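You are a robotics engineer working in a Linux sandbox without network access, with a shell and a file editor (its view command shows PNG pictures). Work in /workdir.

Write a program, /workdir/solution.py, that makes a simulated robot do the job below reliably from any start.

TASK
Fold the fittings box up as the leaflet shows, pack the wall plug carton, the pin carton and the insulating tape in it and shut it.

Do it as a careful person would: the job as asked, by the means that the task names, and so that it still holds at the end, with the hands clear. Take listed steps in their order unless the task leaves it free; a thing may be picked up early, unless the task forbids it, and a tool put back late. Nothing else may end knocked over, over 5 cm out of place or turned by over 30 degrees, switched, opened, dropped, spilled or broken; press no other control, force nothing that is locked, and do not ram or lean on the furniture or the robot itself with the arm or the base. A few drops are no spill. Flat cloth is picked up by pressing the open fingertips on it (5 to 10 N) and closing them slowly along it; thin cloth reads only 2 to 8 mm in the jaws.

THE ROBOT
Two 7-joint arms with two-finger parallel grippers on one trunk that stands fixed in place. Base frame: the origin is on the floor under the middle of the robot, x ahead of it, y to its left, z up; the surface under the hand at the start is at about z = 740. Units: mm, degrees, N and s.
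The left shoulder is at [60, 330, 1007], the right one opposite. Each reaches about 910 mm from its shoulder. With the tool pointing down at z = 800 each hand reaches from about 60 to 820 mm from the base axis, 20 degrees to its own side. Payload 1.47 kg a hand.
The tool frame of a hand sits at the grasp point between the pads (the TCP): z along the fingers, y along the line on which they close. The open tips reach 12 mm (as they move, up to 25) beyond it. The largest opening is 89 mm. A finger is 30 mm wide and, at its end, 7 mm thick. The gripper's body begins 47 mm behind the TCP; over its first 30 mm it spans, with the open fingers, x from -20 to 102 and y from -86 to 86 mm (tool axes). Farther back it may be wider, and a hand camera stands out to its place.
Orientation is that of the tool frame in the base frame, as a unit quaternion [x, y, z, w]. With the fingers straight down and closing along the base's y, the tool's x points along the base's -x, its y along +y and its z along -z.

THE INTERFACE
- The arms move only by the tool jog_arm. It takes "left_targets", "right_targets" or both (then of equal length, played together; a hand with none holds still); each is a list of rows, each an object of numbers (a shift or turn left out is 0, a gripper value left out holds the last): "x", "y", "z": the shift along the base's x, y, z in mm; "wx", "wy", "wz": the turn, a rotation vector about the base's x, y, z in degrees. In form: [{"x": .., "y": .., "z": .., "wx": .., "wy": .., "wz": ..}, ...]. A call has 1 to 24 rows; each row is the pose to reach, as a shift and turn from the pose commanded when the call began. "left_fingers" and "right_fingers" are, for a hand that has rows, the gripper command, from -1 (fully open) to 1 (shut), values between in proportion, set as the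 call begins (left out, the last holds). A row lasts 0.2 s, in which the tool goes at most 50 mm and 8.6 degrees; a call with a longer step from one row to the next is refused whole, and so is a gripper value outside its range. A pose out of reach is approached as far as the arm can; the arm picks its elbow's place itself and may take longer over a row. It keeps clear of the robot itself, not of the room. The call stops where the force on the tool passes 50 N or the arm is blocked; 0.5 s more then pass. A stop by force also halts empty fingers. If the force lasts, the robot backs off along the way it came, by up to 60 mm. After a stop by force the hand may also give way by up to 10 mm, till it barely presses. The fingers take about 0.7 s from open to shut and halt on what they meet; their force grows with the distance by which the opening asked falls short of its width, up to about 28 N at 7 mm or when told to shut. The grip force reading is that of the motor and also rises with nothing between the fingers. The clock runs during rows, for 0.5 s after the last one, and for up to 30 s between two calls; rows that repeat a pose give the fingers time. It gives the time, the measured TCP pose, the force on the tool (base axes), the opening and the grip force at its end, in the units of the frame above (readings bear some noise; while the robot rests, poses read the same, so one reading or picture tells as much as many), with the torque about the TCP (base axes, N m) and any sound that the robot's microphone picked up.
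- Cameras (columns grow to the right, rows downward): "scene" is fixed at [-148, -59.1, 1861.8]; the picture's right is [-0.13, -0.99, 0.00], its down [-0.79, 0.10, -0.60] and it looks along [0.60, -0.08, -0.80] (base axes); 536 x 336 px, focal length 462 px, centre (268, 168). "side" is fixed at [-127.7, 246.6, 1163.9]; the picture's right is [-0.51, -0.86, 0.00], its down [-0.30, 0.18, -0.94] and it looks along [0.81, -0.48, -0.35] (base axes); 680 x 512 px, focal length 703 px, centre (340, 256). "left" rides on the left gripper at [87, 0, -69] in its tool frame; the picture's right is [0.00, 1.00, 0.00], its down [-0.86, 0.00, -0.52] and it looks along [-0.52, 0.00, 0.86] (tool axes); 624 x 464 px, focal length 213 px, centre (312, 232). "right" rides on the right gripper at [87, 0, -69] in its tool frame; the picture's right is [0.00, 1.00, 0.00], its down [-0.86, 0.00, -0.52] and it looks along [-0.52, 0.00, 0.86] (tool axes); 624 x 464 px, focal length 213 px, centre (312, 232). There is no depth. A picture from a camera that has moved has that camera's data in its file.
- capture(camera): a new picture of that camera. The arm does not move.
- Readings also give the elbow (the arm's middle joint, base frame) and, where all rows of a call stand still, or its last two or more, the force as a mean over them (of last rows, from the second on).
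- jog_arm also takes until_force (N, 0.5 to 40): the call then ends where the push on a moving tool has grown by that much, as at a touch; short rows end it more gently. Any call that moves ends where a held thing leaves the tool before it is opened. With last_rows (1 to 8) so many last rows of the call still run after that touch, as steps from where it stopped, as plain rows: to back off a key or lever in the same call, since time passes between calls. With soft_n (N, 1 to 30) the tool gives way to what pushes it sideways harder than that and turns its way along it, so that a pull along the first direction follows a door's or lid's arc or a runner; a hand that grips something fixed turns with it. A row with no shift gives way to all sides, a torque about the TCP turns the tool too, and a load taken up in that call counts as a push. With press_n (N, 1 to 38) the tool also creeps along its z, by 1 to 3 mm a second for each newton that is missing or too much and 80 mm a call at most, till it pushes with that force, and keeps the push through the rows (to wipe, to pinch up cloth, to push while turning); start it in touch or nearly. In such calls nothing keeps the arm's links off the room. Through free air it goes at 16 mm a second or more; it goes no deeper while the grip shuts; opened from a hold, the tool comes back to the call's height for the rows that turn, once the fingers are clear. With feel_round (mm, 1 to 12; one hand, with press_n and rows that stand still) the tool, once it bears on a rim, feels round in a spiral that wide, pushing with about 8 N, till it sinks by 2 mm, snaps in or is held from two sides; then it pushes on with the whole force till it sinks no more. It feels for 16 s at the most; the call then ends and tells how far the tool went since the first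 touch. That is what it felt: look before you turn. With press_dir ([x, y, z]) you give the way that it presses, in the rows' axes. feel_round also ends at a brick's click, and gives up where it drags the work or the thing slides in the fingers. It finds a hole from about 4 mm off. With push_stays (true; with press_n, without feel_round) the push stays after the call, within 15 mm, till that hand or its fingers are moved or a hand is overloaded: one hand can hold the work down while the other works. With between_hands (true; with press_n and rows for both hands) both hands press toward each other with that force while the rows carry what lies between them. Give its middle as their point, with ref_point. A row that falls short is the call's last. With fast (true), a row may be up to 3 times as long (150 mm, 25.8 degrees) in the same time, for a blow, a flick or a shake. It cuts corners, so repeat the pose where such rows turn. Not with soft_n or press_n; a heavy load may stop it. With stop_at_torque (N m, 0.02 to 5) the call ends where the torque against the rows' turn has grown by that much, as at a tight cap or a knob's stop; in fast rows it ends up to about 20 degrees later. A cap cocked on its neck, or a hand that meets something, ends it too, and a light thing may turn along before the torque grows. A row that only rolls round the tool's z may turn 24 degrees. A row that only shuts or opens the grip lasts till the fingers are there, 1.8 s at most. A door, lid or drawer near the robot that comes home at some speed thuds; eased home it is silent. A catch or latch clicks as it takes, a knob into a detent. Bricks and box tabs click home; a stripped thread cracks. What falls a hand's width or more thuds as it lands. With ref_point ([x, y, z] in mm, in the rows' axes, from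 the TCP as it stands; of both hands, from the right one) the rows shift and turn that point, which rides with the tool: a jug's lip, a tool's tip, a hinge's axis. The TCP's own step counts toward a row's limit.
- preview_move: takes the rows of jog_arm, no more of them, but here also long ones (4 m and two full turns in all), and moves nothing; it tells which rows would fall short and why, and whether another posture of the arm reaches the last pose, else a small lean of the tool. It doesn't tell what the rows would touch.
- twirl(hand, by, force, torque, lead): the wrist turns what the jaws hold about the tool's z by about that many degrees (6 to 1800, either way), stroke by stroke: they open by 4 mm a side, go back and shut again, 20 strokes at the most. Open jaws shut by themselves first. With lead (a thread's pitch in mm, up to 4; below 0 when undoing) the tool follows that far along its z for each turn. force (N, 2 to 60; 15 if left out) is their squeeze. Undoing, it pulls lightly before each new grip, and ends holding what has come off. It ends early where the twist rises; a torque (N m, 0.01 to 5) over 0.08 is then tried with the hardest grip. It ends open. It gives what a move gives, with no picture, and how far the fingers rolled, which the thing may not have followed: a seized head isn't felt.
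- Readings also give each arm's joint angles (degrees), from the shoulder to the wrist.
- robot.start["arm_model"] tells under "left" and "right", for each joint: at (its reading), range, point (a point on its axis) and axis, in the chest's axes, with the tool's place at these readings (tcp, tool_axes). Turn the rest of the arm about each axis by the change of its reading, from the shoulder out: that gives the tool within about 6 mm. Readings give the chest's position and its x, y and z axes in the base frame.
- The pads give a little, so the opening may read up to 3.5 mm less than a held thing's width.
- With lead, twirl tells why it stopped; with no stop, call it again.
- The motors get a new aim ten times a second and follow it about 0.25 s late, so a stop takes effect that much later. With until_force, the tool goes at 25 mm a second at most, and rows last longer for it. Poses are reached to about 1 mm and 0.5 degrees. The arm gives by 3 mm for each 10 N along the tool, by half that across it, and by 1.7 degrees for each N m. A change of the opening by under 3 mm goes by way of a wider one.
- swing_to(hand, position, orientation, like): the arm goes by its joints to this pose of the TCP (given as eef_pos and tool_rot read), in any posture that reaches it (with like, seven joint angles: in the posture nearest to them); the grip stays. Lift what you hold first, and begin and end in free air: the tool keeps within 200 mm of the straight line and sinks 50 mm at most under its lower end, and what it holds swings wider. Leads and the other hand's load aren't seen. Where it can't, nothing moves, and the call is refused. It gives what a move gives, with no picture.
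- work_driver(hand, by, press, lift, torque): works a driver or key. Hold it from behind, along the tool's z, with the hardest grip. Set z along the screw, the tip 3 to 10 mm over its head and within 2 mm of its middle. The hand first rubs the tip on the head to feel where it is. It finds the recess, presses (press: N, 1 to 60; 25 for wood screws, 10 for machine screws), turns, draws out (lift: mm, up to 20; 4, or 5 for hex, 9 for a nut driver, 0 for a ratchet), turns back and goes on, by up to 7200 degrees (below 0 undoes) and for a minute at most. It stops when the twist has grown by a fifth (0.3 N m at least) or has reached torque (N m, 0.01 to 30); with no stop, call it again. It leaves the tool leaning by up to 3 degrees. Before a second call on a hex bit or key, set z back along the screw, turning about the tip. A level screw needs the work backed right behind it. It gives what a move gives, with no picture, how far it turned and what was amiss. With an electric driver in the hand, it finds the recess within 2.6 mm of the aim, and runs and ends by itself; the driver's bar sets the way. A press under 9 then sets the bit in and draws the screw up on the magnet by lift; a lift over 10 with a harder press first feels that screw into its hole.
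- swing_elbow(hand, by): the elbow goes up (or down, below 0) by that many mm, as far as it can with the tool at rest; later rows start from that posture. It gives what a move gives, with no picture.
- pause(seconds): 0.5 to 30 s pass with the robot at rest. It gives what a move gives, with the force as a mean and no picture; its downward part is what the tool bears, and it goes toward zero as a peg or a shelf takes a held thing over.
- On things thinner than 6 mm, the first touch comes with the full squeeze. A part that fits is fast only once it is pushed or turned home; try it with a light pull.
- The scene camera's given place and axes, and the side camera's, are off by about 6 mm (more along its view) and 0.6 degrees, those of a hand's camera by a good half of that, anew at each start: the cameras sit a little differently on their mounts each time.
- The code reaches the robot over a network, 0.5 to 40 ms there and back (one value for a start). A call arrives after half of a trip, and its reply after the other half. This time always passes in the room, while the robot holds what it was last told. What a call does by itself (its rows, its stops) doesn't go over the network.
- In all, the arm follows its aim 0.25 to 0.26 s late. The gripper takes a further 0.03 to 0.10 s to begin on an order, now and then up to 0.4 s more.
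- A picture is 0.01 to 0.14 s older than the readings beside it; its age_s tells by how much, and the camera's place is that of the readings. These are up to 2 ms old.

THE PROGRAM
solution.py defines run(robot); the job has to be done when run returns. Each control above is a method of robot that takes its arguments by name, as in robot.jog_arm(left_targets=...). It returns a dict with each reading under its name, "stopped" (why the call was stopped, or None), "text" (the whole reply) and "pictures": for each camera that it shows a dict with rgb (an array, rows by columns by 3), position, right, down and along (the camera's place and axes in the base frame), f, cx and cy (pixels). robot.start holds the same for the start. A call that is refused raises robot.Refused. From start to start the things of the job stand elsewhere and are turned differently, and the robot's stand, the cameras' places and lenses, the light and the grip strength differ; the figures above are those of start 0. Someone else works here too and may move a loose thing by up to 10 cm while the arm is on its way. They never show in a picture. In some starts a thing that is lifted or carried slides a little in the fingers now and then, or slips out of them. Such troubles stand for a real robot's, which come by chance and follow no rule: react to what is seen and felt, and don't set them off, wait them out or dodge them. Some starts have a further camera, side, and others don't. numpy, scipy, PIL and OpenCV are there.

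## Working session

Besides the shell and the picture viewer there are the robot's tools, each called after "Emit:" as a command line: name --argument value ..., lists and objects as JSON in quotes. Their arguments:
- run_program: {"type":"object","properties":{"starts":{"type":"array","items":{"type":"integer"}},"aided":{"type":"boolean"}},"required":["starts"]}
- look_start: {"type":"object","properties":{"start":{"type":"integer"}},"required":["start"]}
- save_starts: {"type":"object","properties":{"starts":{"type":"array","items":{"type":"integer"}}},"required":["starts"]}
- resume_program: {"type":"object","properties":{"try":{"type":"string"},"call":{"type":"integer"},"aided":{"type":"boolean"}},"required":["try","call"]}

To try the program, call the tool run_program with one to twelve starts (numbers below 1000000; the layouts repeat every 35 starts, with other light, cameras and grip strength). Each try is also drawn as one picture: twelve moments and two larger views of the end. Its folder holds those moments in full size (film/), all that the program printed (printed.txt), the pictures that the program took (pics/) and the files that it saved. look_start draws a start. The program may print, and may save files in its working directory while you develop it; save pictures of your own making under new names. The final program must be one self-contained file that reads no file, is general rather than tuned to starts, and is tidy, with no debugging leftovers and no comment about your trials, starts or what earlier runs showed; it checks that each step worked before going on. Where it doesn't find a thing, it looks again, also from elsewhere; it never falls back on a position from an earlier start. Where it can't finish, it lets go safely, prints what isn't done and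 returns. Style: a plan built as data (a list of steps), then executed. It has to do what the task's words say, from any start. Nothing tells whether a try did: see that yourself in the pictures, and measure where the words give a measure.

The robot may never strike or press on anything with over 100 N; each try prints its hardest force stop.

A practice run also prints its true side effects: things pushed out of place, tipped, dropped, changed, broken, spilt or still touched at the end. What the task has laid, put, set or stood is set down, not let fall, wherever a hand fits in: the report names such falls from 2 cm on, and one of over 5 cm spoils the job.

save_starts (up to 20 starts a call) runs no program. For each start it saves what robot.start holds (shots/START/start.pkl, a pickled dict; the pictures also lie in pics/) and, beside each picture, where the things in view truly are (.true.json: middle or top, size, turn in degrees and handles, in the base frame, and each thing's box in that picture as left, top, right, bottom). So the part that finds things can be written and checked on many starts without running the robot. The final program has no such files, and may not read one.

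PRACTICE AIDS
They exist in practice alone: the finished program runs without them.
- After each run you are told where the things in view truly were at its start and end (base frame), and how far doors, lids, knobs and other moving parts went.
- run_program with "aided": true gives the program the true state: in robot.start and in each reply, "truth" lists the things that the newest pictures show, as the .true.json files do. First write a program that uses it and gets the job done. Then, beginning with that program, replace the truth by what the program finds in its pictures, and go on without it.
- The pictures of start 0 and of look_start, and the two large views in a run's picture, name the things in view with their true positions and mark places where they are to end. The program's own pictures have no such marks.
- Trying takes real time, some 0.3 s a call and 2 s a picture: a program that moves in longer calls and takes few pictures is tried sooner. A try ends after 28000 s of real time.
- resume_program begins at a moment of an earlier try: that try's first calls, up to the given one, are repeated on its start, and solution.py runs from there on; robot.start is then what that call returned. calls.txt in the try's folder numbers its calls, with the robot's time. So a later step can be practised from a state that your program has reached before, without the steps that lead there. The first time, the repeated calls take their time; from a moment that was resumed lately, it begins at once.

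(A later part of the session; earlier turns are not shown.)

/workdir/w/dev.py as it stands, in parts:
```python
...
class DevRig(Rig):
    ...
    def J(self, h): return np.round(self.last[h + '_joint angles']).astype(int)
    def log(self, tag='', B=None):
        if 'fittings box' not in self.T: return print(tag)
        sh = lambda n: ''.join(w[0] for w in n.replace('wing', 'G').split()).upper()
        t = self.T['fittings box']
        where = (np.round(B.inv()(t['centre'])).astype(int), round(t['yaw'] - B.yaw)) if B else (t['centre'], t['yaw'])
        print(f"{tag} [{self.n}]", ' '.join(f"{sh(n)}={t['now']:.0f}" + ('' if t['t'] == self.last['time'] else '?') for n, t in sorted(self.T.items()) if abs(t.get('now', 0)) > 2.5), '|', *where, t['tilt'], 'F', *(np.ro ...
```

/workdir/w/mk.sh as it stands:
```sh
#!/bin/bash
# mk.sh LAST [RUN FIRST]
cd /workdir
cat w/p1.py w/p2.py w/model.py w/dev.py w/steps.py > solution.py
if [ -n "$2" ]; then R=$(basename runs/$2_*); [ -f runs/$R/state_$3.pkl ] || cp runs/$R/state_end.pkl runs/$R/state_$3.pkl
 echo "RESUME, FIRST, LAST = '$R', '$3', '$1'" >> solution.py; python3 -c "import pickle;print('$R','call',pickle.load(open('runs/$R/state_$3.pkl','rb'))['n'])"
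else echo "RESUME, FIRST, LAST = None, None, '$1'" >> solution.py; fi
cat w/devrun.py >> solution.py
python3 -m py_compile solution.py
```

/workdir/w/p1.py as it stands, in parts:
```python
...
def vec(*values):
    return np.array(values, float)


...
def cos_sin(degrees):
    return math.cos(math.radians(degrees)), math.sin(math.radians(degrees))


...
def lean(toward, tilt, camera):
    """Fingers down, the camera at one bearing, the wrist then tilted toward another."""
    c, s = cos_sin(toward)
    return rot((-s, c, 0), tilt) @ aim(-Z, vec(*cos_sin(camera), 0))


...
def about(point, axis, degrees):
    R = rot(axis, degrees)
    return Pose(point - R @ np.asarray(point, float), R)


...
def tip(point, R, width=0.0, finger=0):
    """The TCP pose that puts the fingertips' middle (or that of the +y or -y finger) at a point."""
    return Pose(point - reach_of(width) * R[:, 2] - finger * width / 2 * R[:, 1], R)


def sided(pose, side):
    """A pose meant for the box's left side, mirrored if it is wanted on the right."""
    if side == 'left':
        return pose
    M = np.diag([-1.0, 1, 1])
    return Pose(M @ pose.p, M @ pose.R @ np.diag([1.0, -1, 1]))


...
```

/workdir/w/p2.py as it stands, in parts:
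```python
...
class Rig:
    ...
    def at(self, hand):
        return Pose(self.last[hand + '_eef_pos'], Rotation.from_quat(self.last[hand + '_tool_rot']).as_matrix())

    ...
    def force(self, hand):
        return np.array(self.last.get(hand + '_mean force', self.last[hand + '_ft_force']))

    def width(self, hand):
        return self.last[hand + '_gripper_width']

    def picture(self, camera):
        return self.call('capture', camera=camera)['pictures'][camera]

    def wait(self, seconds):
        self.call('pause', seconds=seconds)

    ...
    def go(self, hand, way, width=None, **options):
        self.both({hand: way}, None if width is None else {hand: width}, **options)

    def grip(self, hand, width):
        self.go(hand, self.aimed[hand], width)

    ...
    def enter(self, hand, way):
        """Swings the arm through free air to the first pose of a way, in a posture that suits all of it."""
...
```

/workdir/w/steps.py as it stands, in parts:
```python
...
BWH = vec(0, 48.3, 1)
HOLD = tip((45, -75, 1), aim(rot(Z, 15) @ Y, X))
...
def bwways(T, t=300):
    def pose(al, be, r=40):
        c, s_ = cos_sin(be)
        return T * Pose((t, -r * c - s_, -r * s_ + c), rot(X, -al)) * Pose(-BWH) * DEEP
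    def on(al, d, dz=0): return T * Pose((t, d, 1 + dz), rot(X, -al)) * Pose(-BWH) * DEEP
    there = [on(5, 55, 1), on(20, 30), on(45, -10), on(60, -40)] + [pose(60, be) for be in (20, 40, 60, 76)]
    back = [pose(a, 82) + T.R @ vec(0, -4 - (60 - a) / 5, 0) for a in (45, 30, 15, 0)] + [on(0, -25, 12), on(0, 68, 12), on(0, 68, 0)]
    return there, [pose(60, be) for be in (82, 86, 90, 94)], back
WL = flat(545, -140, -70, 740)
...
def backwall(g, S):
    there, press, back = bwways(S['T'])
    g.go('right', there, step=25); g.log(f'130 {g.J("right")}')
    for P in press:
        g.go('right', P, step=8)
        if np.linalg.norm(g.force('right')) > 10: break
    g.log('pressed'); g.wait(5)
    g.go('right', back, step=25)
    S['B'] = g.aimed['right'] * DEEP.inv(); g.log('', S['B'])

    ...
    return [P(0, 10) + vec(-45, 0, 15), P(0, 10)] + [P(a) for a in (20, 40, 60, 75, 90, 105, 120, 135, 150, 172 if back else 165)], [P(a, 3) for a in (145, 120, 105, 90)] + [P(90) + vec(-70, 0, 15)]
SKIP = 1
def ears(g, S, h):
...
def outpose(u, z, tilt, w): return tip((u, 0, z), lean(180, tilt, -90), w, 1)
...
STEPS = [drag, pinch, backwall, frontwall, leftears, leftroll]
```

Emit:
resume_program --try "024_start27" --call 26 --aided true

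```text
start 27: the program ran to its end; ended at 107 s after 40 calls; force stops 0; side effects: fit box is still touched; picture: runs/027_start27/film.png
truly, at the start (base frame, mm): fittings box middle [538.0, -137.0, 741.0], turned -51.0 degrees; wall plug carton middle [522.0, 113.0, 749.0], turned -44.0 degrees; fittings box inside top [541.0, -135.0, 742.0], turned -51.0 degrees; pin carton middle [876.0, -188.0, 748.0], turned 31.0 degrees; insulating tape middle [551.0, 251.0, 748.0], turned -9.0 degrees; fittings box front wall middle [480.0, -184.0, 741.0], turned to 0.0 degrees (shut 90.0, open 0.0); fittings box left front ear middle [419.0, -105.0, 741.0], turned to -0.0 degrees (shut 90.0, open 0.0); fittings box left outer wall middle [471.0, -54.0, 741.0], turned to -0.0 degrees (shut 90.0, open 0.0); fittings box left wall top middle [453.0, -32.0, 741.0], turned to -0.0 degrees (shut 90.0, open 0.0); fittings box right front ear middle [543.0, -260.0, 741.0], turned to -0.0 degrees (shut 90.0, open 0.0); fittings box left inner wall middle [436.0, -10.0, 741.0], turned to -0.0 degrees (shut 90.0, open 0.0); fittings box right outer wall middle [604.0, -221.0, 741.0], turned to -0.0 degrees (shut 90.0, open 0.0); fittings box back wall middle [596.0, -91.0, 741.0], turned to -0.0 degrees (shut 90.0, open 0.0); fittings box left back ear middle [532.0, -14.0, 741.0], turned to 0.0 degrees (shut 90.0, open 0.0); fittings box right wall top middle [622.0, -243.0, 741.0], turned to -0.0 degrees (shut 90.0, open 0.0); fittings box right back ear middle [656.0, -169.0, 741.0], turned to 0.0 degrees (shut 90.0, open 0.0)
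truly, at the end (base frame, mm): fittings box middle [552.0, -139.0, 747.0], turned -70.0 degrees; wall plug carton middle [522.0, 113.0, 749.0], turned -44.0 degrees; fittings box inside top [556.0, -138.0, 748.0], turned -70.0 degrees; pin carton middle [876.0, -188.0, 748.0], turned 31.0 degrees; insulating tape middle [551.0, 251.0, 748.0], turned -9.0 degrees; fittings box left outer wall middle [528.0, -62.0, 773.0], turned to 89.4 degrees (shut 90.0, open 0.0); fittings box left inner wall middle [530.0, -66.0, 775.0], turned to 98.0 degrees (shut 90.0, open 0.0); fittings box left front ear middle [499.0, -74.0, 778.0], turned to 89.3 degrees (shut 90.0, open 0.0); fittings box left wall top middle [532.0, -62.0, 799.0], turned to 81.1 degrees (shut 90.0, open 0.0); fittings box front wall middle [506.0, -155.0, 779.0], turned to 81.5 degrees (shut 90.0, open 0.0); fittings box right front ear middle [540.0, -249.0, 778.0], turned to 0.1 degrees (shut 90.0, open 0.0); fittings box left back ear middle [586.0, -21.0, 745.0], turned to -0.1 degrees (shut 90.0, open 0.0); fittings box right outer wall middle [588.0, -240.0, 748.0], turned to 0.8 degrees (shut 90.0, open 0.0); fittings box right wall top middle [598.0, -266.0, 748.0], turned to 1.3 degrees (shut 90.0, open 0.0); fittings box back wall middle [621.0, -114.0, 745.0], turned to 17.0 degrees (shut 90.0, open 0.0); fittings box right inner wall middle [607.0, -292.0, 749.0], turned to 0.3 degrees (shut 90.0, open 0.0)
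truly, parts that move: fittings box front wall turns from 90 (shut) to 0 (open) degrees: 0 at the start, 0 to 90.1 on the way, 81.5 at the end; fittings box left front ear turns from 90 (shut) to 0 (open) degrees: -0 at the start, -0 to 162.5 on the way, 89.3 at the end; fittings box left outer wall turns from 90 (shut) to 0 (open) degrees: -0 at the start, -0 to 90.9 on the way, 89.4 at the end; fittings box left wall top turns from 90 (shut) to 0 (open) degrees: -0 at the start, -0 to 104.3 on the way, 81.1 at the end; fittings box right front ear turns from 90 (shut) to 0 (open) degrees: -0 at the start, -0 to 0.1 on the way, 0.1 at the end; fittings box left inner wall turns from 90 (shut) to 0 (open) degrees: -0 at the start, -0 to 106.8 on the way, 98 at the end; fittings box right outer wall turns from 90 (shut) to 0 (open) degrees: -0 at the start, -0 to 2.5 on the way, 0.8 at the end; fittings box back wall turns from 90 (shut) to 0 (open) degrees: -0 at the start, -0 to 73.5 on the way, 17 at the end
== leftears call 26
pushed back [30] BW=5 FW=88 | [ 3 -1  3] 0 1 F [0 0 1] [0 0 0] w 0.0 2.0
rest [33] BW=5? FW=88 | [2 0 3] 0 2 F [0 0 0] [0 0 0] w 0.0 2.0
in [ 51  33 -10 115 112  25 139] [35] BW=15 FW=88 LFE=162 | [ 2 -1  3] 0 2 F [1 1 0] [ 0 -1  0] w 0.0 2.0
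rest [37] BW=15 FW=88 LFE=94 | [2 0 3] 0 2 F [ 0  0 -1] [1 1 1] w 0.0 2.0
== leftroll call 38
  posture left [-28.  27.  32. 137. -90. -35. -65.] cost 88
tilted [42] BW=16 FW=90 LFE=94 RWT=6 | [ 4  1 18] 0 8 F [1 0 0] [-2  0  6] w 0.0 2.0
under [44] BW=16? FW=88 LFE=94 LIW=8 LOW=18 LWT=8 | [2 2 3] 0 1 F [0 0 0] [ 1 -1  0] w 0.0 2.0
raised [-28  43  48 128 -76 -10 -76] [45] BW=16? FW=89 LFE=94 LIW=5 LOW=57 LWT=6 | [1 1 2] 0 1 F [0 1 0] [ 1 -1  0] w 0.0 2.0
mid [48] BW=16 FW=89 LFE=94 LIW=3 LOW=84 LWT=4 | [2 2 2] 0 1 F [ 0  0 -1] [1 0 1] w 40.0 2.0
wall up [49] BW=16 FW=89 LFE=106 LIW=8 LOW=91 LWT=68 | [3 1 2] 0 1 F [-2  1  2] [ 1 -2  0] w 40.4 2.0
30 [51] BW=16 FW=88 LFE=94 LIW=9 LOW=90 LWT=95 | [2 2 2] 0 1 F [-1  0  1] [0 0 1] w 40.4 2.0
15 [52] BW=16 FW=89 LFE=93 LIW=20 LOW=91 LWT=104 | [2 2 2] 0 1 F [ 0 -1  2] [0 0 0] w 40.4 2.0
over [  4  56  51  87 -48  61 -93] [53] BW=16 FW=89 LFE=92 LIW=38 LOW=91 LWT=104 | [2 2 2] 0 1 F [0 0 1] [ 0  2 -1] w 40.4 2.0
30 [56] BW=16 FW=89 LFE=91 LIW=48 LOW=90 LWT=104 | [1 1 2] 0 1 F [ 0 -1  0] [0 1 1] w 30.4 2.0
20 [58] BW=16 FW=89 LFE=90 LIW=59 LOW=90 LWT=103 | [0 1 2] 0 1 F [ 1 -2  0] [-1  2  0] w 20.8 2.0
10 [60] BW=17 FW=89 LFE=89 LIW=96 LOW=89 LWT=78 | [-1  0  2] 0 1 F [ 1 -4  0] [-1  4  0] w 11.4 2.0
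shut [62] BW=17 FW=89 LFE=89 LIW=107 LOW=90 LWT=74 | [-1  1  2] 0 1 F [ 1 -3  0] [-1  3  0] w 6.6 2.0
open [64] BW=17 FW=89 LFE=89 LIW=98 LOW=90 LWT=81 | [2 2 2] 0 1 F [ 0 -1  0] [0 1 1] w 25.4 2.0
open [65] BW=17 FW=82 LFE=89 LIW=98 LOW=89 LWT=81 | [1 7 7] 0 8 F [0 0 0] [0 0 0] w 25.4 24.6
== end call 66
```

```bash
cd /workdir
cat >> w/steps.py <<'E'
def t1(g, S):
    h = 'left'; B = S['B']; O = lambda *a: B * sided(outpose(*a), h)
    g.go(h, O(-82, 70, 0, 25)); g.log('up', B); g.grip(h, 0)
    for z in (56, 53, 50, 47, 44):
        g.go(h, O(-77, z, 0, 0)); g.log(z, B)
    print(g.last['text'], list(g.last))
    g.go(h, O(-77, 70, 0, 0)); g.log('off', B)
    g.grip('right', 25); g.log('open', B); g.picture('left'); g.wait(5); g.log('later', B)
STEPS += [t1]
E
w/mk.sh t1 027 t1
```

```text
027_start27 call 66
```

Emit:
resume_program --try "027_start27" --call 64 --aided true

```text
start 27: the program ran to its end; ended at 119 s after 11 calls; force stops 0; side effects: fit box left roll is still touched; picture: runs/028_start27/film.png
truly, at the start (base frame, mm): fittings box middle [538.0, -137.0, 741.0], turned -51.0 degrees; wall plug carton middle [522.0, 113.0, 749.0], turned -44.0 degrees; fittings box inside top [541.0, -135.0, 742.0], turned -51.0 degrees; pin carton middle [876.0, -188.0, 748.0], turned 31.0 degrees; insulating tape middle [551.0, 251.0, 748.0], turned -9.0 degrees; fittings box front wall middle [480.0, -184.0, 741.0], turned to 0.0 degrees (shut 90.0, open 0.0); fittings box left front ear middle [419.0, -105.0, 741.0], turned to -0.0 degrees (shut 90.0, open 0.0); fittings box left outer wall middle [471.0, -54.0, 741.0], turned to -0.0 degrees (shut 90.0, open 0.0); fittings box left wall top middle [453.0, -32.0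, 741.0], turned to -0.0 degrees (shut 90.0, open 0.0); fittings box right front ear middle [543.0, -260.0, 741.0], turned to -0.0 degrees (shut 90.0, open 0.0); fittings box left inner wall middle [436.0, -10.0, 741.0], turned to -0.0 degrees (shut 90.0, open 0.0); fittings box right outer wall middle [604.0, -221.0, 741.0], turned to -0.0 degrees (shut 90.0, open 0.0); fittings box back wall middle [596.0, -91.0, 741.0], turned to -0.0 degrees (shut 90.0, open 0.0); fittings box left back ear middle [532.0, -14.0, 741.0], turned to 0.0 degrees (shut 90.0, open 0.0); fittings box right wall top middle [622.0, -243.0, 741.0], turned to -0.0 degrees (shut 90.0, open 0.0); fittings box right back ear middle [656.0, -169.0, 741.0], turned to 0.0 degrees (shut 90.0, open 0.0)
truly, at the end (base frame, mm): fittings box middle [548.0, -140.0, 751.0], turned -70.0 degrees; wall plug carton middle [522.0, 113.0, 749.0], turned -44.0 degrees; fittings box inside top [552.0, -139.0, 752.0], turned -70.0 degrees; pin carton middle [876.0, -188.0, 748.0], turned 31.0 degrees; insulating tape middle [551.0, 251.0, 748.0], turned -9.0 degrees; fittings box left wall top middle [531.0, -62.0, 802.0], turned to 95.1 degrees (shut 90.0, open 0.0); fittings box front wall middle [507.0, -155.0, 787.0], turned to 86.3 degrees (shut 90.0, open 0.0); fittings box right front ear middle [541.0, -248.0, 786.0], turned to 0.1 degrees (shut 90.0, open 0.0); fittings box left front ear middle [499.0, -74.0, 783.0], turned to 89.4 degrees (shut 90.0, open 0.0); fittings box left inner wall middle [527.0, -67.0, 777.0], turned to 84.1 degrees (shut 90.0, open 0.0); fittings box left outer wall middle [525.0, -62.0, 777.0], turned to 89.4 degrees (shut 90.0, open 0.0); fittings box right outer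 wall middle [585.0, -241.0, 752.0], turned to 0.8 degrees (shut 90.0, open 0.0); fittings box right wall top middle [595.0, -267.0, 752.0], turned to 1.2 degrees (shut 90.0, open 0.0); fittings box left back ear middle [581.0, -22.0, 743.0], turned to -0.1 degrees (shut 90.0, open 0.0); fittings box right inner wall middle [605.0, -293.0, 753.0], turned to 0.3 degrees (shut 90.0, open 0.0); fittings box right back ear middle [649.0, -209.0, 743.0], turned to 1.3 degrees (shut 90.0, open 0.0)
truly, parts that move: fittings box front wall turns from 90 (shut) to 0 (open) degrees: 0 at the start, 0 to 90.1 on the way, 86.3 at the end; fittings box left front ear turns from 90 (shut) to 0 (open) degrees: -0 at the start, -0 to 162.5 on the way, 89.4 at the end; fittings box left outer wall turns from 90 (shut) to 0 (open) degrees: -0 at the start, -0 to 90.9 on the way, 89.4 at the end; fittings box left wall top turns from 90 (shut) to 0 (open) degrees: -0 at the start, -0 to 104.3 on the way, 95.1 at the end; fittings box right front ear turns from 90 (shut) to 0 (open) degrees: -0 at the start, -0 to 0.1 on the way, 0.1 at the end; fittings box left inner wall turns from 90 (shut) to 0 (open) degrees: -0 at the start, -0 to 106.8 on the way, 84.1 at the end; fittings box right outer wall turns from 90 (shut) to 0 (open) degrees: -0 at the start, -0 to 2.5 on the way, 0.8 at the end; fittings box back wall turns from 90 (shut) to 0 (open) degrees: -0 at the start, -0 to 73.5 on the way, 17.1 at the end
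== t1 call 66
up [67] BW=17 FW=89 LFE=89 LIW=98 LOW=90 LWT=81 | [1 1 2] 0 1 F [0 0 0] [0 0 1] w 25.3 2.1
56 [69] BW=17 FW=89 LFE=89 LIW=96 LOW=90 LWT=83 | [1 1 2] 0 1 F [0 0 0] [-2 -1  0] w 0.4 2.1
  TXT heard: click
53 [70] BW=17 FW=89 LFE=90 LIW=91 LOW=90 LWT=88 | [1 1 2] 0 1 F [-1  0  3] [0 1 0] w 0.4 2.1
50 [71] BW=17 FW=89 LFE=91 LIW=91 LOW=91 LWT=88 | [3 1 2] 0 0 F [-1  1  8] [ 1 -1 -2] w 0.4 2.1
47 [72] BW=17 FW=89 LFE=91 LIW=89 LOW=91 LWT=90 | [3 1 2] 0 0 F [-2  4 11] [ 2 -2 -4] w 0.4 2.1
44 [73] BW=17 FW=89 LFE=91 LIW=84 LOW=91 LWT=95 | [3 1 2] 0 0 F [-5  7 16] [ 1 -2 -4] w 0.4 2.1
time: 111.3
left_eef_pos: [518.9, -68.2, 817.8]
left_tool_rot: [-0.175, 0.985, -0.001, 0.001]
left_ft_force: [-5.3, 6.6, 15.8]
left_ft_torque: [0.1, 0.12, -0.02]
left_gripper_width: 0.4
left_gripper_force: 22.1
left_joint angles: [0.7, 51.2, 54.9, 89.6, -45.4, 63.6, -93.3]
left_elbow: [309.2, 282.6, 1168.0]
right_eef_pos: [517.6, -204.4, 790.2]
right_tool_rot: [0.813, -0.569, -0.102, -0.073]
right_ft_force: [1.4, -2.2, -3.8]
right_ft_torque: [-0.14, -0.2, 0.0]
right_gripper_width: 2.1
right_gripper_force: 24.6
right_joint angles: [24.0, 19.6, -13.8, 124.3, 28.6, 42.5, 58.6]
right_elbow: [200.8, -282.9, 1269.0]
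left joints allow a turn about the tool's z of: [90.0, -320.0]
chest position: [-0.1, 0.1, 1007.1]
chest axes: [[1.0, 0.0, 0.0003], [0.0, 1.0, -0.0001], [-0.0003, 0.0001, 1.0]] ['stopped', 'text', 'time', 'left_eef_pos', 'left_tool_rot', 'left_ft_force', 'left_ft_torque', 'left_gripper_width', 'left_gripper_force', 'left_joint angles', 'left_elbow', 'right_eef_pos', 'right_tool_rot', 'right_ft_force', 'right_ft_torque', 'right_gripper_width', 'right_gripper_force', 'right_joint angles', 'right_elbow', "left joints allow a turn about the tool's z of", 'chest position', 'chest axes', 'truth', 'pictures']
off [74] BW=17 FW=88 LFE=89 LIW=84 LOW=90 LWT=95 | [1 1 2] 0 1 F [0 0 0] [0 0 1] w 0.4 2.1
open [75] BW=17 FW=88 LFE=89 LIW=84 LOW=90 LWT=95 | [ 1  3 11] 0 12 F [0 0 0] [0 0 0] w 0.4 25.0
later [77] BW=17? FW=86 LFE=89 LIW=84 LOW=89 LWT=95 | [ 1  3 11] 0 12 F [0 0 0] [0 0 0] w 0.4 25.0
== end call 77
```

```bash
cd /workdir
python3 - <<'E'
s=open('w/steps.py').read()
s=s[:s.index('def t1(')]
s+='''def t1(g, S):
    h = 'left'; B = S['B']; g.aimed[h] = g.at(h)
    E = lambda u, z, t, v=15: B * tip((u - 7 * cos_sin(t)[0], v, z - 7 * cos_sin(t)[1]), lean(180, t, -90))
    g.go(h, E(-100, 72, 40), 0)
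    g.go(h, [E(-78, 70, 30), E(-68, 63, 20), E(-72, 58, 10)], step=8); g.picture(h); g.log('over', B)
    for z in (53, 50, 46, 42, 36, 30):
        g.go(h, E(-73, z, 8), step=5); g.log(z, B)
    for k in range(2):
        g.go(h, [E(-76, 36, 8), E(-70, 36, 8), E(-76, 36, 8), E(-73, 36, 8)]); g.log('wiggle u', B)
    for k in range(2):
        g.go(h, [E(-73, 56, 8), E(-73, 36, 8)]); g.log('pump', B)
    g.picture(h)
STEPS += [t1]
'''
open('w/steps.py','w').write(s)
E
w/mk.sh t1 024 t1
```

```text
024_start27 call 66
```

Emit:
resume_program --try "024_start27" --call 46 --aided true

```text
start 27: the program ran to its end; ended at 107 s after 14 calls; force stops 0; side effects: fit box front is still touched; fit box left side is still touched; fit box left roll is still touched; picture: runs/029_start27/film.png
truly, at the start (base frame, mm): fittings box middle [538.0, -137.0, 741.0], turned -51.0 degrees; wall plug carton middle [522.0, 113.0, 749.0], turned -44.0 degrees; fittings box inside top [541.0, -135.0, 742.0], turned -51.0 degrees; pin carton middle [876.0, -188.0, 748.0], turned 31.0 degrees; insulating tape middle [551.0, 251.0, 748.0], turned -9.0 degrees; fittings box front wall middle [480.0, -184.0, 741.0], turned to 0.0 degrees (shut 90.0, open 0.0); fittings box left front ear middle [419.0, -105.0, 741.0], turned to -0.0 degrees (shut 90.0, open 0.0); fittings box left outer wall middle [471.0, -54.0, 741.0], turned to -0.0 degrees (shut 90.0, open 0.0); fittings box left wall top middle [453.0, -32.0, 741.0], turned to -0.0 degrees (shut 90.0, open 0.0); fittings box right front ear middle [543.0, -260.0, 741.0], turned to -0.0 degrees (shut 90.0, open 0.0); fittings box left inner wall middle [436.0, -10.0, 741.0], turned to -0.0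 degrees (shut 90.0, open 0.0); fittings box right outer wall middle [604.0, -221.0, 741.0], turned to -0.0 degrees (shut 90.0, open 0.0); fittings box back wall middle [596.0, -91.0, 741.0], turned to -0.0 degrees (shut 90.0, open 0.0); fittings box left back ear middle [532.0, -14.0, 741.0], turned to 0.0 degrees (shut 90.0, open 0.0); fittings box right wall top middle [622.0, -243.0, 741.0], turned to -0.0 degrees (shut 90.0, open 0.0); fittings box right back ear middle [656.0, -169.0, 741.0], turned to 0.0 degrees (shut 90.0, open 0.0)
truly, at the end (base frame, mm): fittings box middle [547.0, -145.0, 741.0], turned -71.0 degrees; wall plug carton middle [522.0, 113.0, 749.0], turned -44.0 degrees; fittings box inside top [550.0, -143.0, 742.0], turned -71.0 degrees; pin carton middle [876.0, -188.0, 748.0], turned 31.0 degrees; insulating tape middle [551.0, 251.0, 748.0], turned -9.0 degrees; fittings box left wall top middle [521.0, -71.0, 794.0], turned to 61.1 degrees (shut 90.0, open 0.0); fittings box left inner wall middle [529.0, -95.0, 806.0], turned to 1.5 degrees (shut 90.0, open 0.0); fittings box left outer wall middle [520.0, -69.0, 767.0], turned to 91.2 degrees (shut 90.0, open 0.0); fittings box left back ear middle [554.0, -62.0, 770.0], turned to 97.4 degrees (shut 90.0, open 0.0); fittings box front wall middle [501.0, -161.0, 767.0], turned to 89.5 degrees (shut 90.0, open 0.0); fittings box right front ear middle [533.0, -254.0, 766.0], turned to 0.1 degrees (shut 90.0, open 0.0); fittings box left lid wing middle [586.0, -33.0, 838.0], turned to -1.1 degrees (shut 90.0, open 0.0); fittings box left front ear middle [495.0, -93.0, 765.0], turned to 126.6 degrees (shut 90.0, open 0.0); fittings box right outer wall middle [582.0, -246.0,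 742.0], turned to 0.9 degrees (shut 90.0, open 0.0); fittings box lid middle [616.0, -120.0, 837.0], turned to -0.7 degrees (shut 90.0, open 0.0); fittings box back wall middle [598.0, -126.0, 767.0], turned to 75.8 degrees (shut 90.0, open 0.0)
truly, parts that move: fittings box front wall turns from 90 (shut) to 0 (open) degrees: 0 at the start, 0 to 89.7 on the way, 89.5 at the end; fittings box left front ear turns from 90 (shut) to 0 (open) degrees: -0 at the start, -0 to 163.1 on the way, 126.6 at the end; fittings box left outer wall turns from 90 (shut) to 0 (open) degrees: -0 at the start, -0 to 91.7 on the way, 91.2 at the end; fittings box left wall top turns from 90 (shut) to 0 (open) degrees: -0 at the start, -0 to 65.7 on the way, 61.1 at the end; fittings box right front ear turns from 90 (shut) to 0 (open) degrees: -0 at the start, -0 to 0.1 on the way, 0.1 at the end; fittings box left inner wall turns from 90 (shut) to 0 (open) degrees: -0 at the start, -0 to 8 on the way, 1.5 at the end; fittings box right outer wall turns from 90 (shut) to 0 (open) degrees: -0 at the start, -0 to 2.4 on the way, 0.9 at the end; fittings box back wall turns from 90 (shut) to 0 (open) degrees: -0 at the start, -0 to 75.8 on the way, 75.8 at the end
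== t1 call 66
over [69] BW=75 FW=88 LBE=95 LFE=101 LIW=8 LOW=91 LWT=29 | [4 1 2] 0 1 F [-1  2  4] [ 0 -3 -1] w 0.0 2.0
53 [70] BW=75 FW=89 LBE=95 LFE=105 LIW=4 LOW=91 LWT=35 | [4 1 2] 0 1 F [-2  3  7] [ 1 -3  0] w 0.0 2.0
50 [71] BW=75 FW=89 LBE=95 LFE=109 LOW=91 LWT=44 | [4 1 2] 0 0 F [-1  5 10] [ 0 -3 -2] w 0.0 2.0
46 [72] BW=75 FW=89 LBE=96 LFE=114 LOW=91 LWT=55 | [4 1 1] 0 0 F [-4  5 14] [ 2 -3 -3] w 0.0 2.0
42 [73] BW=75 FW=89 LBE=97 LFE=117 LOW=91 LWT=58 | [4 1 1] -1 0 F [-5  6 21] [ 2 -2 -4] w 0.0 2.0
36 [74] BW=75 FW=89 LBE=98 LFE=134 LOW=92 LWT=60 | [4 1 1] -1 0 F [-6  9 30] [ 2 -4 -4] w 0.0 2.0
30 [75] BW=75 FW=89 LBE=100 LFE=147 LOW=92 LWT=63 | [5 0 1] -1 0 F [-11  14  38] [ 2 -3 -5] w 0.0 2.0
wiggle u [76] BW=76 FW=90 LBE=99 LFE=129 LOW=91 LWT=65 | [6 0 2] -1 0 F [-4  6 27] [ 3 -4 -4] w 0.0 2.0
wiggle u [77] BW=76 FW=90 LBE=100 LFE=122 LOW=91 LWT=66 | [6 0 1] -1 0 F [-5  9 28] [ 2 -4 -3] w 0.0 2.0
pump [78] BW=76 FW=89 LBE=98 LFE=120 LOW=91 LWT=60 | [4 0 1] -1 0 F [-4  8 26] [ 1 -4 -4] w 0.0 2.0
pump [79] BW=76 FW=90 LBE=97 LFE=126 LOW=91 LWT=61 | [5 0 1] -1 0 F [-6 10 28] [ 2 -4 -3] w 0.0 2.0
== end call 80
```

```bash
cd /workdir
python3 - <<'E'
s=open('w/steps.py').read()
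s=s[:s.index('def t1(')]
s=s.replace("SKIP = 1","SKIP = 0")
s+='''def earpinch(g, S):
    h = 'left'; B = S['B']
    P = tip((-77.5, 6, 22), lean(-90, 6, -90)); A = lambda d: B * (P + (about(BWH, X, d)(vec(-78, 14, 33)) - vec(-78, 14, 33)))
    g.enter(h, [B * P + 80 * Z, B * P, A(15)])
    g.go(h, B * P + 50 * Z, 28); g.go(h, B * P, step=20); g.picture(h); g.log(f'astride {g.J(h)}', B)
    g.grip(h, 0.4); g.log('pinched', B)
    for d in (6, 12, 15, 18, 21, 24):
        g.go(h, A(d), step=5); g.log(d, B)
    g.picture(h)
    g.grip(h, 0); g.log('shut', B)
    g.grip('right', 25); g.log('R open', B); g.picture(h)
STEPS = [drag, pinch, backwall, frontwall, leftears, earpinch]
'''
open('w/steps.py','w').write(s)
E
cp runs/024_start27/state_leftroll.pkl runs/024_start27/state_earpinch.pkl; w/mk.sh earpinch 024 earpinch
```

```text
024_start27 call 39
```

Emit:
resume_program --try "024_start27" --call 39 --aided true

```text
start 27: the program ran to its end; ended at 100 s after 15 calls; force stops 0; side effects: fit box left front ear is still touched; fit box left back ear is still touched; picture: runs/030_start27/film.png
truly, at the start (base frame, mm): fittings box middle [538.0, -137.0, 741.0], turned -51.0 degrees; wall plug carton middle [522.0, 113.0, 749.0], turned -44.0 degrees; fittings box inside top [541.0, -135.0, 742.0], turned -51.0 degrees; pin carton middle [876.0, -188.0, 748.0], turned 31.0 degrees; insulating tape middle [551.0, 251.0, 748.0], turned -9.0 degrees; fittings box front wall middle [480.0, -184.0, 741.0], turned to 0.0 degrees (shut 90.0, open 0.0); fittings box left front ear middle [419.0, -105.0, 741.0], turned to -0.0 degrees (shut 90.0, open 0.0); fittings box left outer wall middle [471.0, -54.0, 741.0], turned to -0.0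 degrees (shut 90.0, open 0.0); fittings box left wall top middle [453.0, -32.0, 741.0], turned to -0.0 degrees (shut 90.0, open 0.0); fittings box right front ear middle [543.0, -260.0, 741.0], turned to -0.0 degrees (shut 90.0, open 0.0); fittings box left inner wall middle [436.0, -10.0, 741.0], turned to -0.0 degrees (shut 90.0, open 0.0); fittings box right outer wall middle [604.0, -221.0, 741.0], turned to -0.0 degrees (shut 90.0, open 0.0); fittings box back wall middle [596.0, -91.0, 741.0], turned to -0.0 degrees (shut 90.0, open 0.0); fittings box left back ear middle [532.0, -14.0, 741.0], turned to 0.0 degrees (shut 90.0, open 0.0); fittings box right wall top middle [622.0, -243.0, 741.0], turned to -0.0 degrees (shut 90.0, open 0.0); fittings box right back ear middle [656.0, -169.0, 741.0], turned to 0.0 degrees (shut 90.0, open 0.0)
truly, at the end (base frame, mm): fittings box middle [545.0, -143.0, 742.0], turned -70.0 degrees; wall plug carton middle [522.0, 113.0, 749.0], turned -44.0 degrees; fittings box inside top [549.0, -141.0, 743.0], turned -70.0 degrees; pin carton middle [876.0, -188.0, 748.0], turned 31.0 degrees; insulating tape middle [551.0, 251.0, 748.0], turned -9.0 degrees; fittings box left back ear middle [550.0, -58.0, 769.0], turned to 90.9 degrees (shut 90.0, open 0.0); fittings box left front ear middle [492.0, -79.0, 765.0], turned to 90.9 degrees (shut 90.0, open 0.0); fittings box left outer wall middle [508.0, -42.0, 741.0], turned to 0.8 degrees (shut 90.0, open 0.0); fittings box front wall middle [499.0, -159.0, 767.0], turned to 89.7 degrees (shut 90.0, open 0.0); fittings box right front ear middle [534.0, -253.0, 767.0], turned to 0.1 degrees (shut 90.0, open 0.0); fittings box left wall top middle [498.0, -16.0, 741.0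], turned to -0.0 degrees (shut 90.0, open 0.0); fittings box right outer wall middle [582.0, -243.0, 743.0], turned to 0.6 degrees (shut 90.0, open 0.0); fittings box left lid wing middle [581.0, -31.0, 839.0], turned to -1.1 degrees (shut 90.0, open 0.0); fittings box left inner wall middle [489.0, 10.0, 741.0], turned to -0.0 degrees (shut 90.0, open 0.0); fittings box back wall middle [596.0, -124.0, 767.0], turned to 76.9 degrees (shut 90.0, open 0.0); fittings box right wall top middle [592.0, -270.0, 743.0], turned to -0.1 degrees (shut 90.0, open 0.0)
truly, parts that move: fittings box front wall turns from 90 (shut) to 0 (open) degrees: 0 at the start, 0 to 89.7 on the way, 89.7 at the end; fittings box left front ear turns from 90 (shut) to 0 (open) degrees: -0 at the start, -0 to 163.1 on the way, 90.9 at the end; fittings box left outer wall turns from 90 (shut) to 0 (open) degrees: -0 at the start, -0 to 0.8 on the way, 0.8 at the end; fittings box left wall top turns from 90 (shut) to 0 (open) degrees: -0 at the start, -0 to -0 on the way, -0 at the end; fittings box right front ear turns from 90 (shut) to 0 (open) degrees: -0 at the start, -0 to 0.1 on the way, 0.1 at the end; fittings box left inner wall turns from 90 (shut) to 0 (open) degrees: -0 at the start, -0 to -0 on the way, -0 at the end; fittings box right outer wall turns from 90 (shut) to 0 (open) degrees: -0 at the start, -0 to 0.6 on the way, 0.6 at the end; fittings box back wall turns from 90 (shut) to 0 (open) degrees: -0 at the start, -0 to 76.9 on the way, 76.9 at the end
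== earpinch call 39
astride [  76   46  -42   95   32   49 -137] [43] BW=75 FW=88 LBE=95 LFE=94 | [3 0 3] 0 1 F [ 0 -1 -1] [0 1 1] w 28.0 2.0
pinched [44] BW=75 FW=88 LBE=89 LFE=89 | [ 2 -1  3] 0 1 F [ 0 -1  0] [0 1 1] w 1.9 2.0
6 [45] BW=75 FW=88 LBE=89 LFE=89 | [ 2 -1  2] 0 1 F [0 0 5] [ 0  2 -1] w 1.9 2.0
12 [46] BW=75 FW=88 LBE=90 LFE=90 | [ 2 -1  2] 0 1 F [4 0 9] [-1 -1 -1] w 1.9 2.0
15 [47] BW=75 FW=88 LBE=90 LFE=90 | [ 3 -1  2] 0 1 F [ 5  0 10] [-1  0 -2] w 1.9 2.0
18 [48] BW=75 FW=88 LBE=91 LFE=91 | [ 3 -1  2] 0 1 F [ 2  2 14] [-2 -1 -3] w 1.9 2.0
21 [49] BW=76 FW=89 LBE=91 LFE=91 | [ 3 -1  2] 0 1 F [ 4  2 16] [-1  0 -4] w 1.9 2.0
24 [50] BW=77 FW=90 LBE=91 LFE=91 | [ 3 -1  2] 0 1 F [ 3  2 18] [ 0  0 -4] w 1.9 2.0
shut [52] BW=77 FW=90 LBE=91 LFE=91 | [ 3 -1  2] 0 1 F [ 3  3 18] [-1  0 -4] w 1.9 2.0
R open [53] BW=77 FW=90 LBE=91 LFE=91 | [ 3 -1  2] 0 0 F [ 3  3 18] [0 0 0] w 1.9 24.8
== end call 54
```

```bash
cd /workdir; python3 - <<'E'
s=open('w/steps.py').read()
i=s.index("    g.grip(h, 0.4); g.log('pinched', B)"); j=s.index("    g.picture(h)\n    g.grip(h, 0); g.log('shut', B)")
s=s[:i]+'''    for w in (2.2, 1.6, 1.1):
        g.grip(h, 8); g.go(h, B * P); g.grip(h, w); g.wait(1); g.log(f"ask {w} {g.last['left_gripper_force']}", B)
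        for d in (8, 16, 22):
            g.go(h, A(d), step=5); g.log(f"{d} {g.last['left_gripper_force']}", B)
'''+s[j:]
open('w/steps.py','w').write(s)
E
w/mk.sh earpinch 024 earpinch
```

```text
024_start27 call 39
```

Emit:
resume_program --try "024_start27" --call 39 --aided true

```text
start 27: the program ran to its end; ended at 108 s after 19 calls; force stops 0; side effects: fit box front is still touched; picture: runs/031_start27/film.png
truly, at the start (base frame, mm): fittings box middle [538.0, -137.0, 741.0], turned -51.0 degrees; wall plug carton middle [522.0, 113.0, 749.0], turned -44.0 degrees; fittings box inside top [541.0, -135.0, 742.0], turned -51.0 degrees; pin carton middle [876.0, -188.0, 748.0], turned 31.0 degrees; insulating tape middle [551.0, 251.0, 748.0], turned -9.0 degrees; fittings box front wall middle [480.0, -184.0, 741.0], turned to 0.0 degrees (shut 90.0, open 0.0); fittings box left front ear middle [419.0, -105.0, 741.0], turned to -0.0 degrees (shut 90.0, open 0.0); fittings box left outer wall middle [471.0, -54.0, 741.0], turned to -0.0 degrees (shut 90.0, open 0.0); fittings box left wall top middle [453.0, -32.0, 741.0], turned to -0.0 degrees (shut 90.0, open 0.0); fittings box right front ear middle [543.0, -260.0, 741.0], turned to -0.0 degrees (shut 90.0, open 0.0); fittings box left inner wall middle [436.0, -10.0, 741.0], turned to -0.0 degrees (shut 90.0, open 0.0); fittings box right outer wall middle [604.0, -221.0, 741.0], turned to -0.0 degrees (shut 90.0, open 0.0); fittings box back wall middle [596.0, -91.0, 741.0], turned to -0.0 degrees (shut 90.0, open 0.0); fittings box left back ear middle [532.0, -14.0, 741.0], turned to 0.0 degrees (shut 90.0, open 0.0); fittings box right wall top middle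 [622.0, -243.0, 741.0], turned to -0.0 degrees (shut 90.0, open 0.0); fittings box right back ear middle [656.0, -169.0, 741.0], turned to 0.0 degrees (shut 90.0, open 0.0)
truly, at the end (base frame, mm): fittings box middle [545.0, -143.0, 742.0], turned -70.0 degrees; wall plug carton middle [522.0, 113.0, 749.0], turned -44.0 degrees; fittings box inside top [549.0, -141.0, 743.0], turned -70.0 degrees; pin carton middle [876.0, -188.0, 748.0], turned 31.0 degrees; insulating tape middle [551.0, 251.0, 748.0], turned -9.0 degrees; fittings box left back ear middle [549.0, -58.0, 769.0], turned to 90.4 degrees (shut 90.0, open 0.0); fittings box left front ear middle [492.0, -78.0, 767.0], turned to 90.6 degrees (shut 90.0, open 0.0); fittings box left outer wall middle [509.0, -42.0, 742.0], turned to 0.9 degrees (shut 90.0, open 0.0); fittings box front wall middle [500.0, -159.0, 769.0], turned to 88.9 degrees (shut 90.0, open 0.0); fittings box right front ear middle [533.0, -252.0, 768.0], turned to 0.1 degrees (shut 90.0, open 0.0); fittings box left wall top middle [499.0, -16.0, 742.0], turned to -0.0 degrees (shut 90.0, open 0.0); fittings box left lid wing middle [577.0, -33.0, 840.0], turned to -1.1 degrees (shut 90.0, open 0.0); fittings box right outer wall middle [582.0, -243.0, 744.0], turned to 0.4 degrees (shut 90.0, open 0.0); fittings box left inner wall middle [490.0, 10.0, 742.0], turned to -0.0 degrees (shut 90.0, open 0.0); fittings box back wall middle [595.0, -124.0, 767.0], turned to 80.3 degrees (shut 90.0, open 0.0); fittings box right wall top middle [591.0, -270.0, 744.0], turned to -0.1 degrees (shut 90.0, open 0.0)
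truly, parts that move: fittings box front wall turns from 90 (shut) to 0 (open) degrees: 0 at the start, 0 to 90.3 on the way, 88.9 at the end; fittings box left front ear turns from 90 (shut) to 0 (open) degrees: -0 at the start, -0 to 93.9 on the way, 90.6 at the end; fittings box left outer wall turns from 90 (shut) to 0 (open) degrees: -0 at the start, -0 to 1 on the way, 0.9 at the end; fittings box left wall top turns from 90 (shut) to 0 (open) degrees: -0 at the start, -0 to -0 on the way, -0 at the end; fittings box right front ear turns from 90 (shut) to 0 (open) degrees: -0 at the start, -0 to 0.1 on the way, 0.1 at the end; fittings box left inner wall turns from 90 (shut) to 0 (open) degrees: -0 at the start, -0 to -0 on the way, -0 at the end; fittings box right outer wall turns from 90 (shut) to 0 (open) degrees: -0 at the start, -0 to 0.6 on the way, 0.4 at the end; fittings box back wall turns from 90 (shut) to 0 (open) degrees: -0 at the start, -0 to 84.1 on the way, 80.3 at the end
== earpinch call 39
astride [  76   46  -42   95   32   49 -137] [43] BW=75 FW=88 LBE=95 LFE=94 | [3 0 3] 0 1 F [0 0 0] [0 0 0] w 28.0 2.0
ask 2.2 7.2 [47] BW=75 FW=88 LBE=89 LFE=89 | [ 2 -1  3] 0 1 F [ 0 -2  0] [0 2 0] w 2.7 2.0
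8 7.4 [48] BW=76 FW=89 LBE=89 LFE=89 | [ 3 -1  2] 0 1 F [ 2 -1  6] [-2  1 -1] w 2.7 2.0
16 7.7 [49] BW=81 FW=90 LBE=89 LFE=89 | [ 2 -2  2] 0 0 F [ 2 -1  7] [-1  0 -4] w 1.8 2.0
22 7.1 [50] BW=84 FW=90 LBE=87 LFE=87 | [ 3 -1  2] 0 1 F [ 2 -2  0] [-2  1 -1] w 2.4 2.0
ask 1.6 24.6 [54] BW=80 FW=89 LBE=90 LFE=90 | [2 0 2] 0 1 F [ 0 -1  0] [0 1 0] w 1.8 2.0
8 24.5 [55] BW=80 FW=89 LBE=90 LFE=90 | [3 0 2] 0 1 F [2 0 6] [ 0  1 -1] w 1.8 2.0
16 24.4 [56] BW=80 FW=89 LBE=90 LFE=90 | [3 0 2] 0 1 F [ 4  0 12] [-1  0 -2] w 1.8 2.0
22 24.5 [57] BW=81 FW=89 LBE=91 LFE=91 | [3 0 2] 0 1 F [ 2  4 19] [ 0 -1 -2] w 1.8 2.0
FAILED the left arm fell short by 16 mm and 1 degrees [  77   46  -42   96   32   47 -136] [ 24  19 -14 124  29  43  58]
```

```bash
cd /workdir
python3 - <<'E'
s=open('w/steps.py').read()
s=s[:s.index('def earpinch(')]
s=s.replace("return there, [pose(60, be) for be in (82, 86, 90, 94)], back","return there, [pose(60, be) for be in range(82, 150, 5)], back")
s=s.replace("def pose(al, be, r=40):","def pose(al, be, r=43):")
s=s.replace("""        if np.linalg.norm(g.force('right')) > 10: break
""","""        g.log(g.last['right_ft_torque'])
        if np.linalg.norm(g.force('right')) > 30 or g.width('right') > 5: break
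""")
s=s.replace("    g.go('right', back, step=25)\n","    g.go('right', press[0], step=10); g.go('right', back, step=15)\n")
open('w/steps.py','w').write(s)
E
w/mk.sh frontwall 024 backwall
```

```text
024_start27 call 16
```

Emit:
resume_program --try "024_start27" --call 16 --aided true

```text
start 27: the program ran to its end; ended at 54 s after 15 calls; force stops 0; side effects: fit box front is still touched; picture: runs/032_start27/film.png
truly, at the start (base frame, mm): fittings box middle [538.0, -137.0, 741.0], turned -51.0 degrees; wall plug carton middle [522.0, 113.0, 749.0], turned -44.0 degrees; fittings box inside top [541.0, -135.0, 742.0], turned -51.0 degrees; pin carton middle [876.0, -188.0, 748.0], turned 31.0 degrees; insulating tape middle [551.0, 251.0, 748.0], turned -9.0 degrees; fittings box front wall middle [480.0, -184.0, 741.0], turned to 0.0 degrees (shut 90.0, open 0.0); fittings box left front ear middle [419.0, -105.0, 741.0], turned to -0.0 degrees (shut 90.0, open 0.0); fittings box left outer wall middle [471.0, -54.0, 741.0], turned to -0.0 degrees (shut 90.0, open 0.0); fittings box left wall top middle [453.0, -32.0, 741.0], turned to -0.0 degrees (shut 90.0, open 0.0); fittings box right front ear middle [543.0, -260.0, 741.0], turned to -0.0 degrees (shut 90.0, open 0.0); fittings box left inner wall middle [436.0, -10.0, 741.0], turned to -0.0 degrees (shut 90.0, open 0.0); fittings box right outer wall middle [604.0, -221.0, 741.0], turned to -0.0 degrees (shut 90.0, open 0.0); fittings box back wall middle [596.0, -91.0, 741.0], turned to -0.0 degrees (shut 90.0, open 0.0); fittings box left back ear middle [532.0, -14.0, 741.0], turned to 0.0 degrees (shut 90.0, open 0.0); fittings box right wall top middle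 [622.0, -243.0, 741.0], turned to -0.0 degrees (shut 90.0, open 0.0); fittings box right back ear middle [656.0, -169.0, 741.0], turned to 0.0 degrees (shut 90.0, open 0.0)
truly, at the end (base frame, mm): fittings box middle [546.0, -140.0, 742.0], turned -70.0 degrees; wall plug carton middle [522.0, 113.0, 749.0], turned -44.0 degrees; fittings box inside top [549.0, -139.0, 743.0], turned -70.0 degrees; pin carton middle [876.0, -188.0, 748.0], turned 31.0 degrees; insulating tape middle [551.0, 251.0, 748.0], turned -9.0 degrees; fittings box right front ear middle [534.0, -250.0, 765.0], turned to 0.1 degrees (shut 90.0, open 0.0); fittings box front wall middle [500.0, -157.0, 768.0], turned to 89.8 degrees (shut 90.0, open 0.0); fittings box right outer wall middle [582.0, -241.0, 741.0], turned to 1.0 degrees (shut 90.0, open 0.0); fittings box right wall top middle [592.0, -267.0, 741.0], turned to -0.0 degrees (shut 90.0, open 0.0); fittings box right back ear middle [630.0, -215.0, 764.0], turned to 1.0 degrees (shut 90.0, open 0.0); fittings box back wall middle [597.0, -122.0, 768.0], turned to 76.1 degrees (shut 90.0, open 0.0); fittings box right inner wall middle [601.0, -293.0, 741.0], turned to -0.0 degrees (shut 90.0, open 0.0); fittings box right lid wing middle [646.0, -203.0, 838.0], turned to 0.3 degrees (shut 90.0, open 0.0); fittings box lid middle [614.0, -117.0, 839.0], turned to -0.3 degrees (shut 90.0, open 0.0); fittings box left front ear middle [466.0, -64.0, 768.0], turned to 0.0 degrees (shut 90.0, open 0.0); fittings box left lid wing middle [583.0, -31.0, 841.0], turned to 0.1 degrees (shut 90.0, open 0.0)
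truly, parts that move: fittings box front wall turns from 90 (shut) to 0 (open) degrees: 0 at the start, -4.9 to 89.8 on the way, 89.8 at the end; fittings box left front ear turns from 90 (shut) to 0 (open) degrees: -0 at the start, -0 to -0 on the way, 0 at the end; fittings box left outer wall turns from 90 (shut) to 0 (open) degrees: -0 at the start, -0 to 0.1 on the way, 0 at the end; fittings box left wall top turns from 90 (shut) to 0 (open) degrees: -0 at the start, -0 to -0 on the way, -0 at the end; fittings box right front ear turns from 90 (shut) to 0 (open) degrees: -0 at the start, -0 to 0.1 on the way, 0.1 at the end; fittings box left inner wall turns from 90 (shut) to 0 (open) degrees: -0 at the start, -0 to -0 on the way, -0 at the end; fittings box right outer wall turns from 90 (shut) to 0 (open) degrees: -0 at the start, -3.8 to 1 on the way, 1 at the end; fittings box back wall turns from 90 (shut) to 0 (open) degrees: -0 at the start, -0 to 143.6 on the way, 76.1 at the end
== backwall call 16
130 [ 10   3  -5 151  85  19 -30] [17] BW=134 | [448.0, -238.0, 740.0] -45.0 60 F [ 0  1 -1] [-1 -1  1] w 44.9 2.1
[-0.1, 0.09, 0.03] [18] BW=138 | [450.0, -236.0, 740.0] -45.0 60 F [0 1 0] [-3 -3  3] w 44.9 2.1
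[-0.07, 0.07, 0.09] [19] BW=140 | [451.0, -235.0, 740.0] -45.0 60 F [ 0 -1  0] [-7 -6  4] w 44.9 2.1
[-0.09, 0.2, 0.19] [20] BW=141 | [451.0, -235.0, 739.0] -45.0 61 F [ 0 -1  1] [-10  -9   8] w 44.9 2.1
[0.01, 0.61, 0.19] [21] BW=142 ROW=-3 | [451.0, -235.0, 738.0] -45.0 62 F [ 0  0 -1] [-10 -13   5] w 44.9 2.1
[-0.12, 0.62, 0.22] [22] BW=143 ROW=-3 | [452.0, -234.0, 738.0] -45.0 63 F [0 1 0] [-15 -14   9] w 44.9 2.1
[-0.28, 0.68, 0.3] [23] BW=143 ROW=-3 | [452.0, -234.0, 738.0] -45.0 64 F [ 1  0 -1] [-21 -18  11] w 44.9 2.4
[-0.4, 0.74, 0.27] [24] BW=144 FW=-4 ROW=-4 | [452.0, -234.0, 740.0] -45.0 66 F [0 0 0] [-24 -23  15] w 44.9 2.6
pressed [24] BW=144 FW=-4 ROW=-4 | [452.0, -234.0, 740.0] -45.0 66 F [0 0 0] [-24 -23  15] w 44.9 2.6
 [27] BW=80 | [ 0 -2  1] 1 0 F [0 0 0] [0 0 1] w 44.9 1.8
== frontwall call 27
regrip [30] BW=80 | [ 0 -2  1] 1 0 F [0 0 0] [0 0 0] w 44.9 2.0
up [ 26  20 -16 124  29  44  58] [31] BW=76 FW=90 | [0 1 2] 0 1 F [-1  0  1] [0 1 3] w 44.9 2.0
== leftears call 31
```

```bash
cd /workdir
python3 - <<'E'
s=open('w/steps.py').read()
s=s.replace("range(82, 150, 5)","(82, 86, 90, 94)").replace("""        g.log(g.last['right_ft_torque'])
        if np.linalg.norm(g.force('right')) > 30 or g.width('right') > 5: break
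""","""        if np.linalg.norm(g.force('right')) > 10: break
""")
s+='''def earpinch(g, S):
    h = 'left'; B = S['B']
    P = tip((-77.5, 9, 16), lean(-90, 36, -90)); A = lambda d: B * about((-78, -7, 26), X, -d) * P
    g.enter(h, [B * P + 80 * Z, B * P, A(32)])
    g.go(h, B * P + 50 * Z, 24); g.go(h, B * P, step=20); g.picture(h); g.log(f'astride {g.J(h)}', B)
    g.grip(h, 0); g.log('pinched', B)
    for d in (8, 16, 24, 32):
        g.go(h, A(d), turn=4); g.log(f"{d} {g.last['left_ft_torque']}", B)
    g.picture(h)
    g.grip('right', 25); g.log('R open', B); g.picture(h)
STEPS = [drag, pinch, backwall, frontwall, leftears, earpinch]
'''
open('w/steps.py','w').write(s)
E
w/mk.sh earpinch 024 earpinch
```

```text
024_start27 call 39
```

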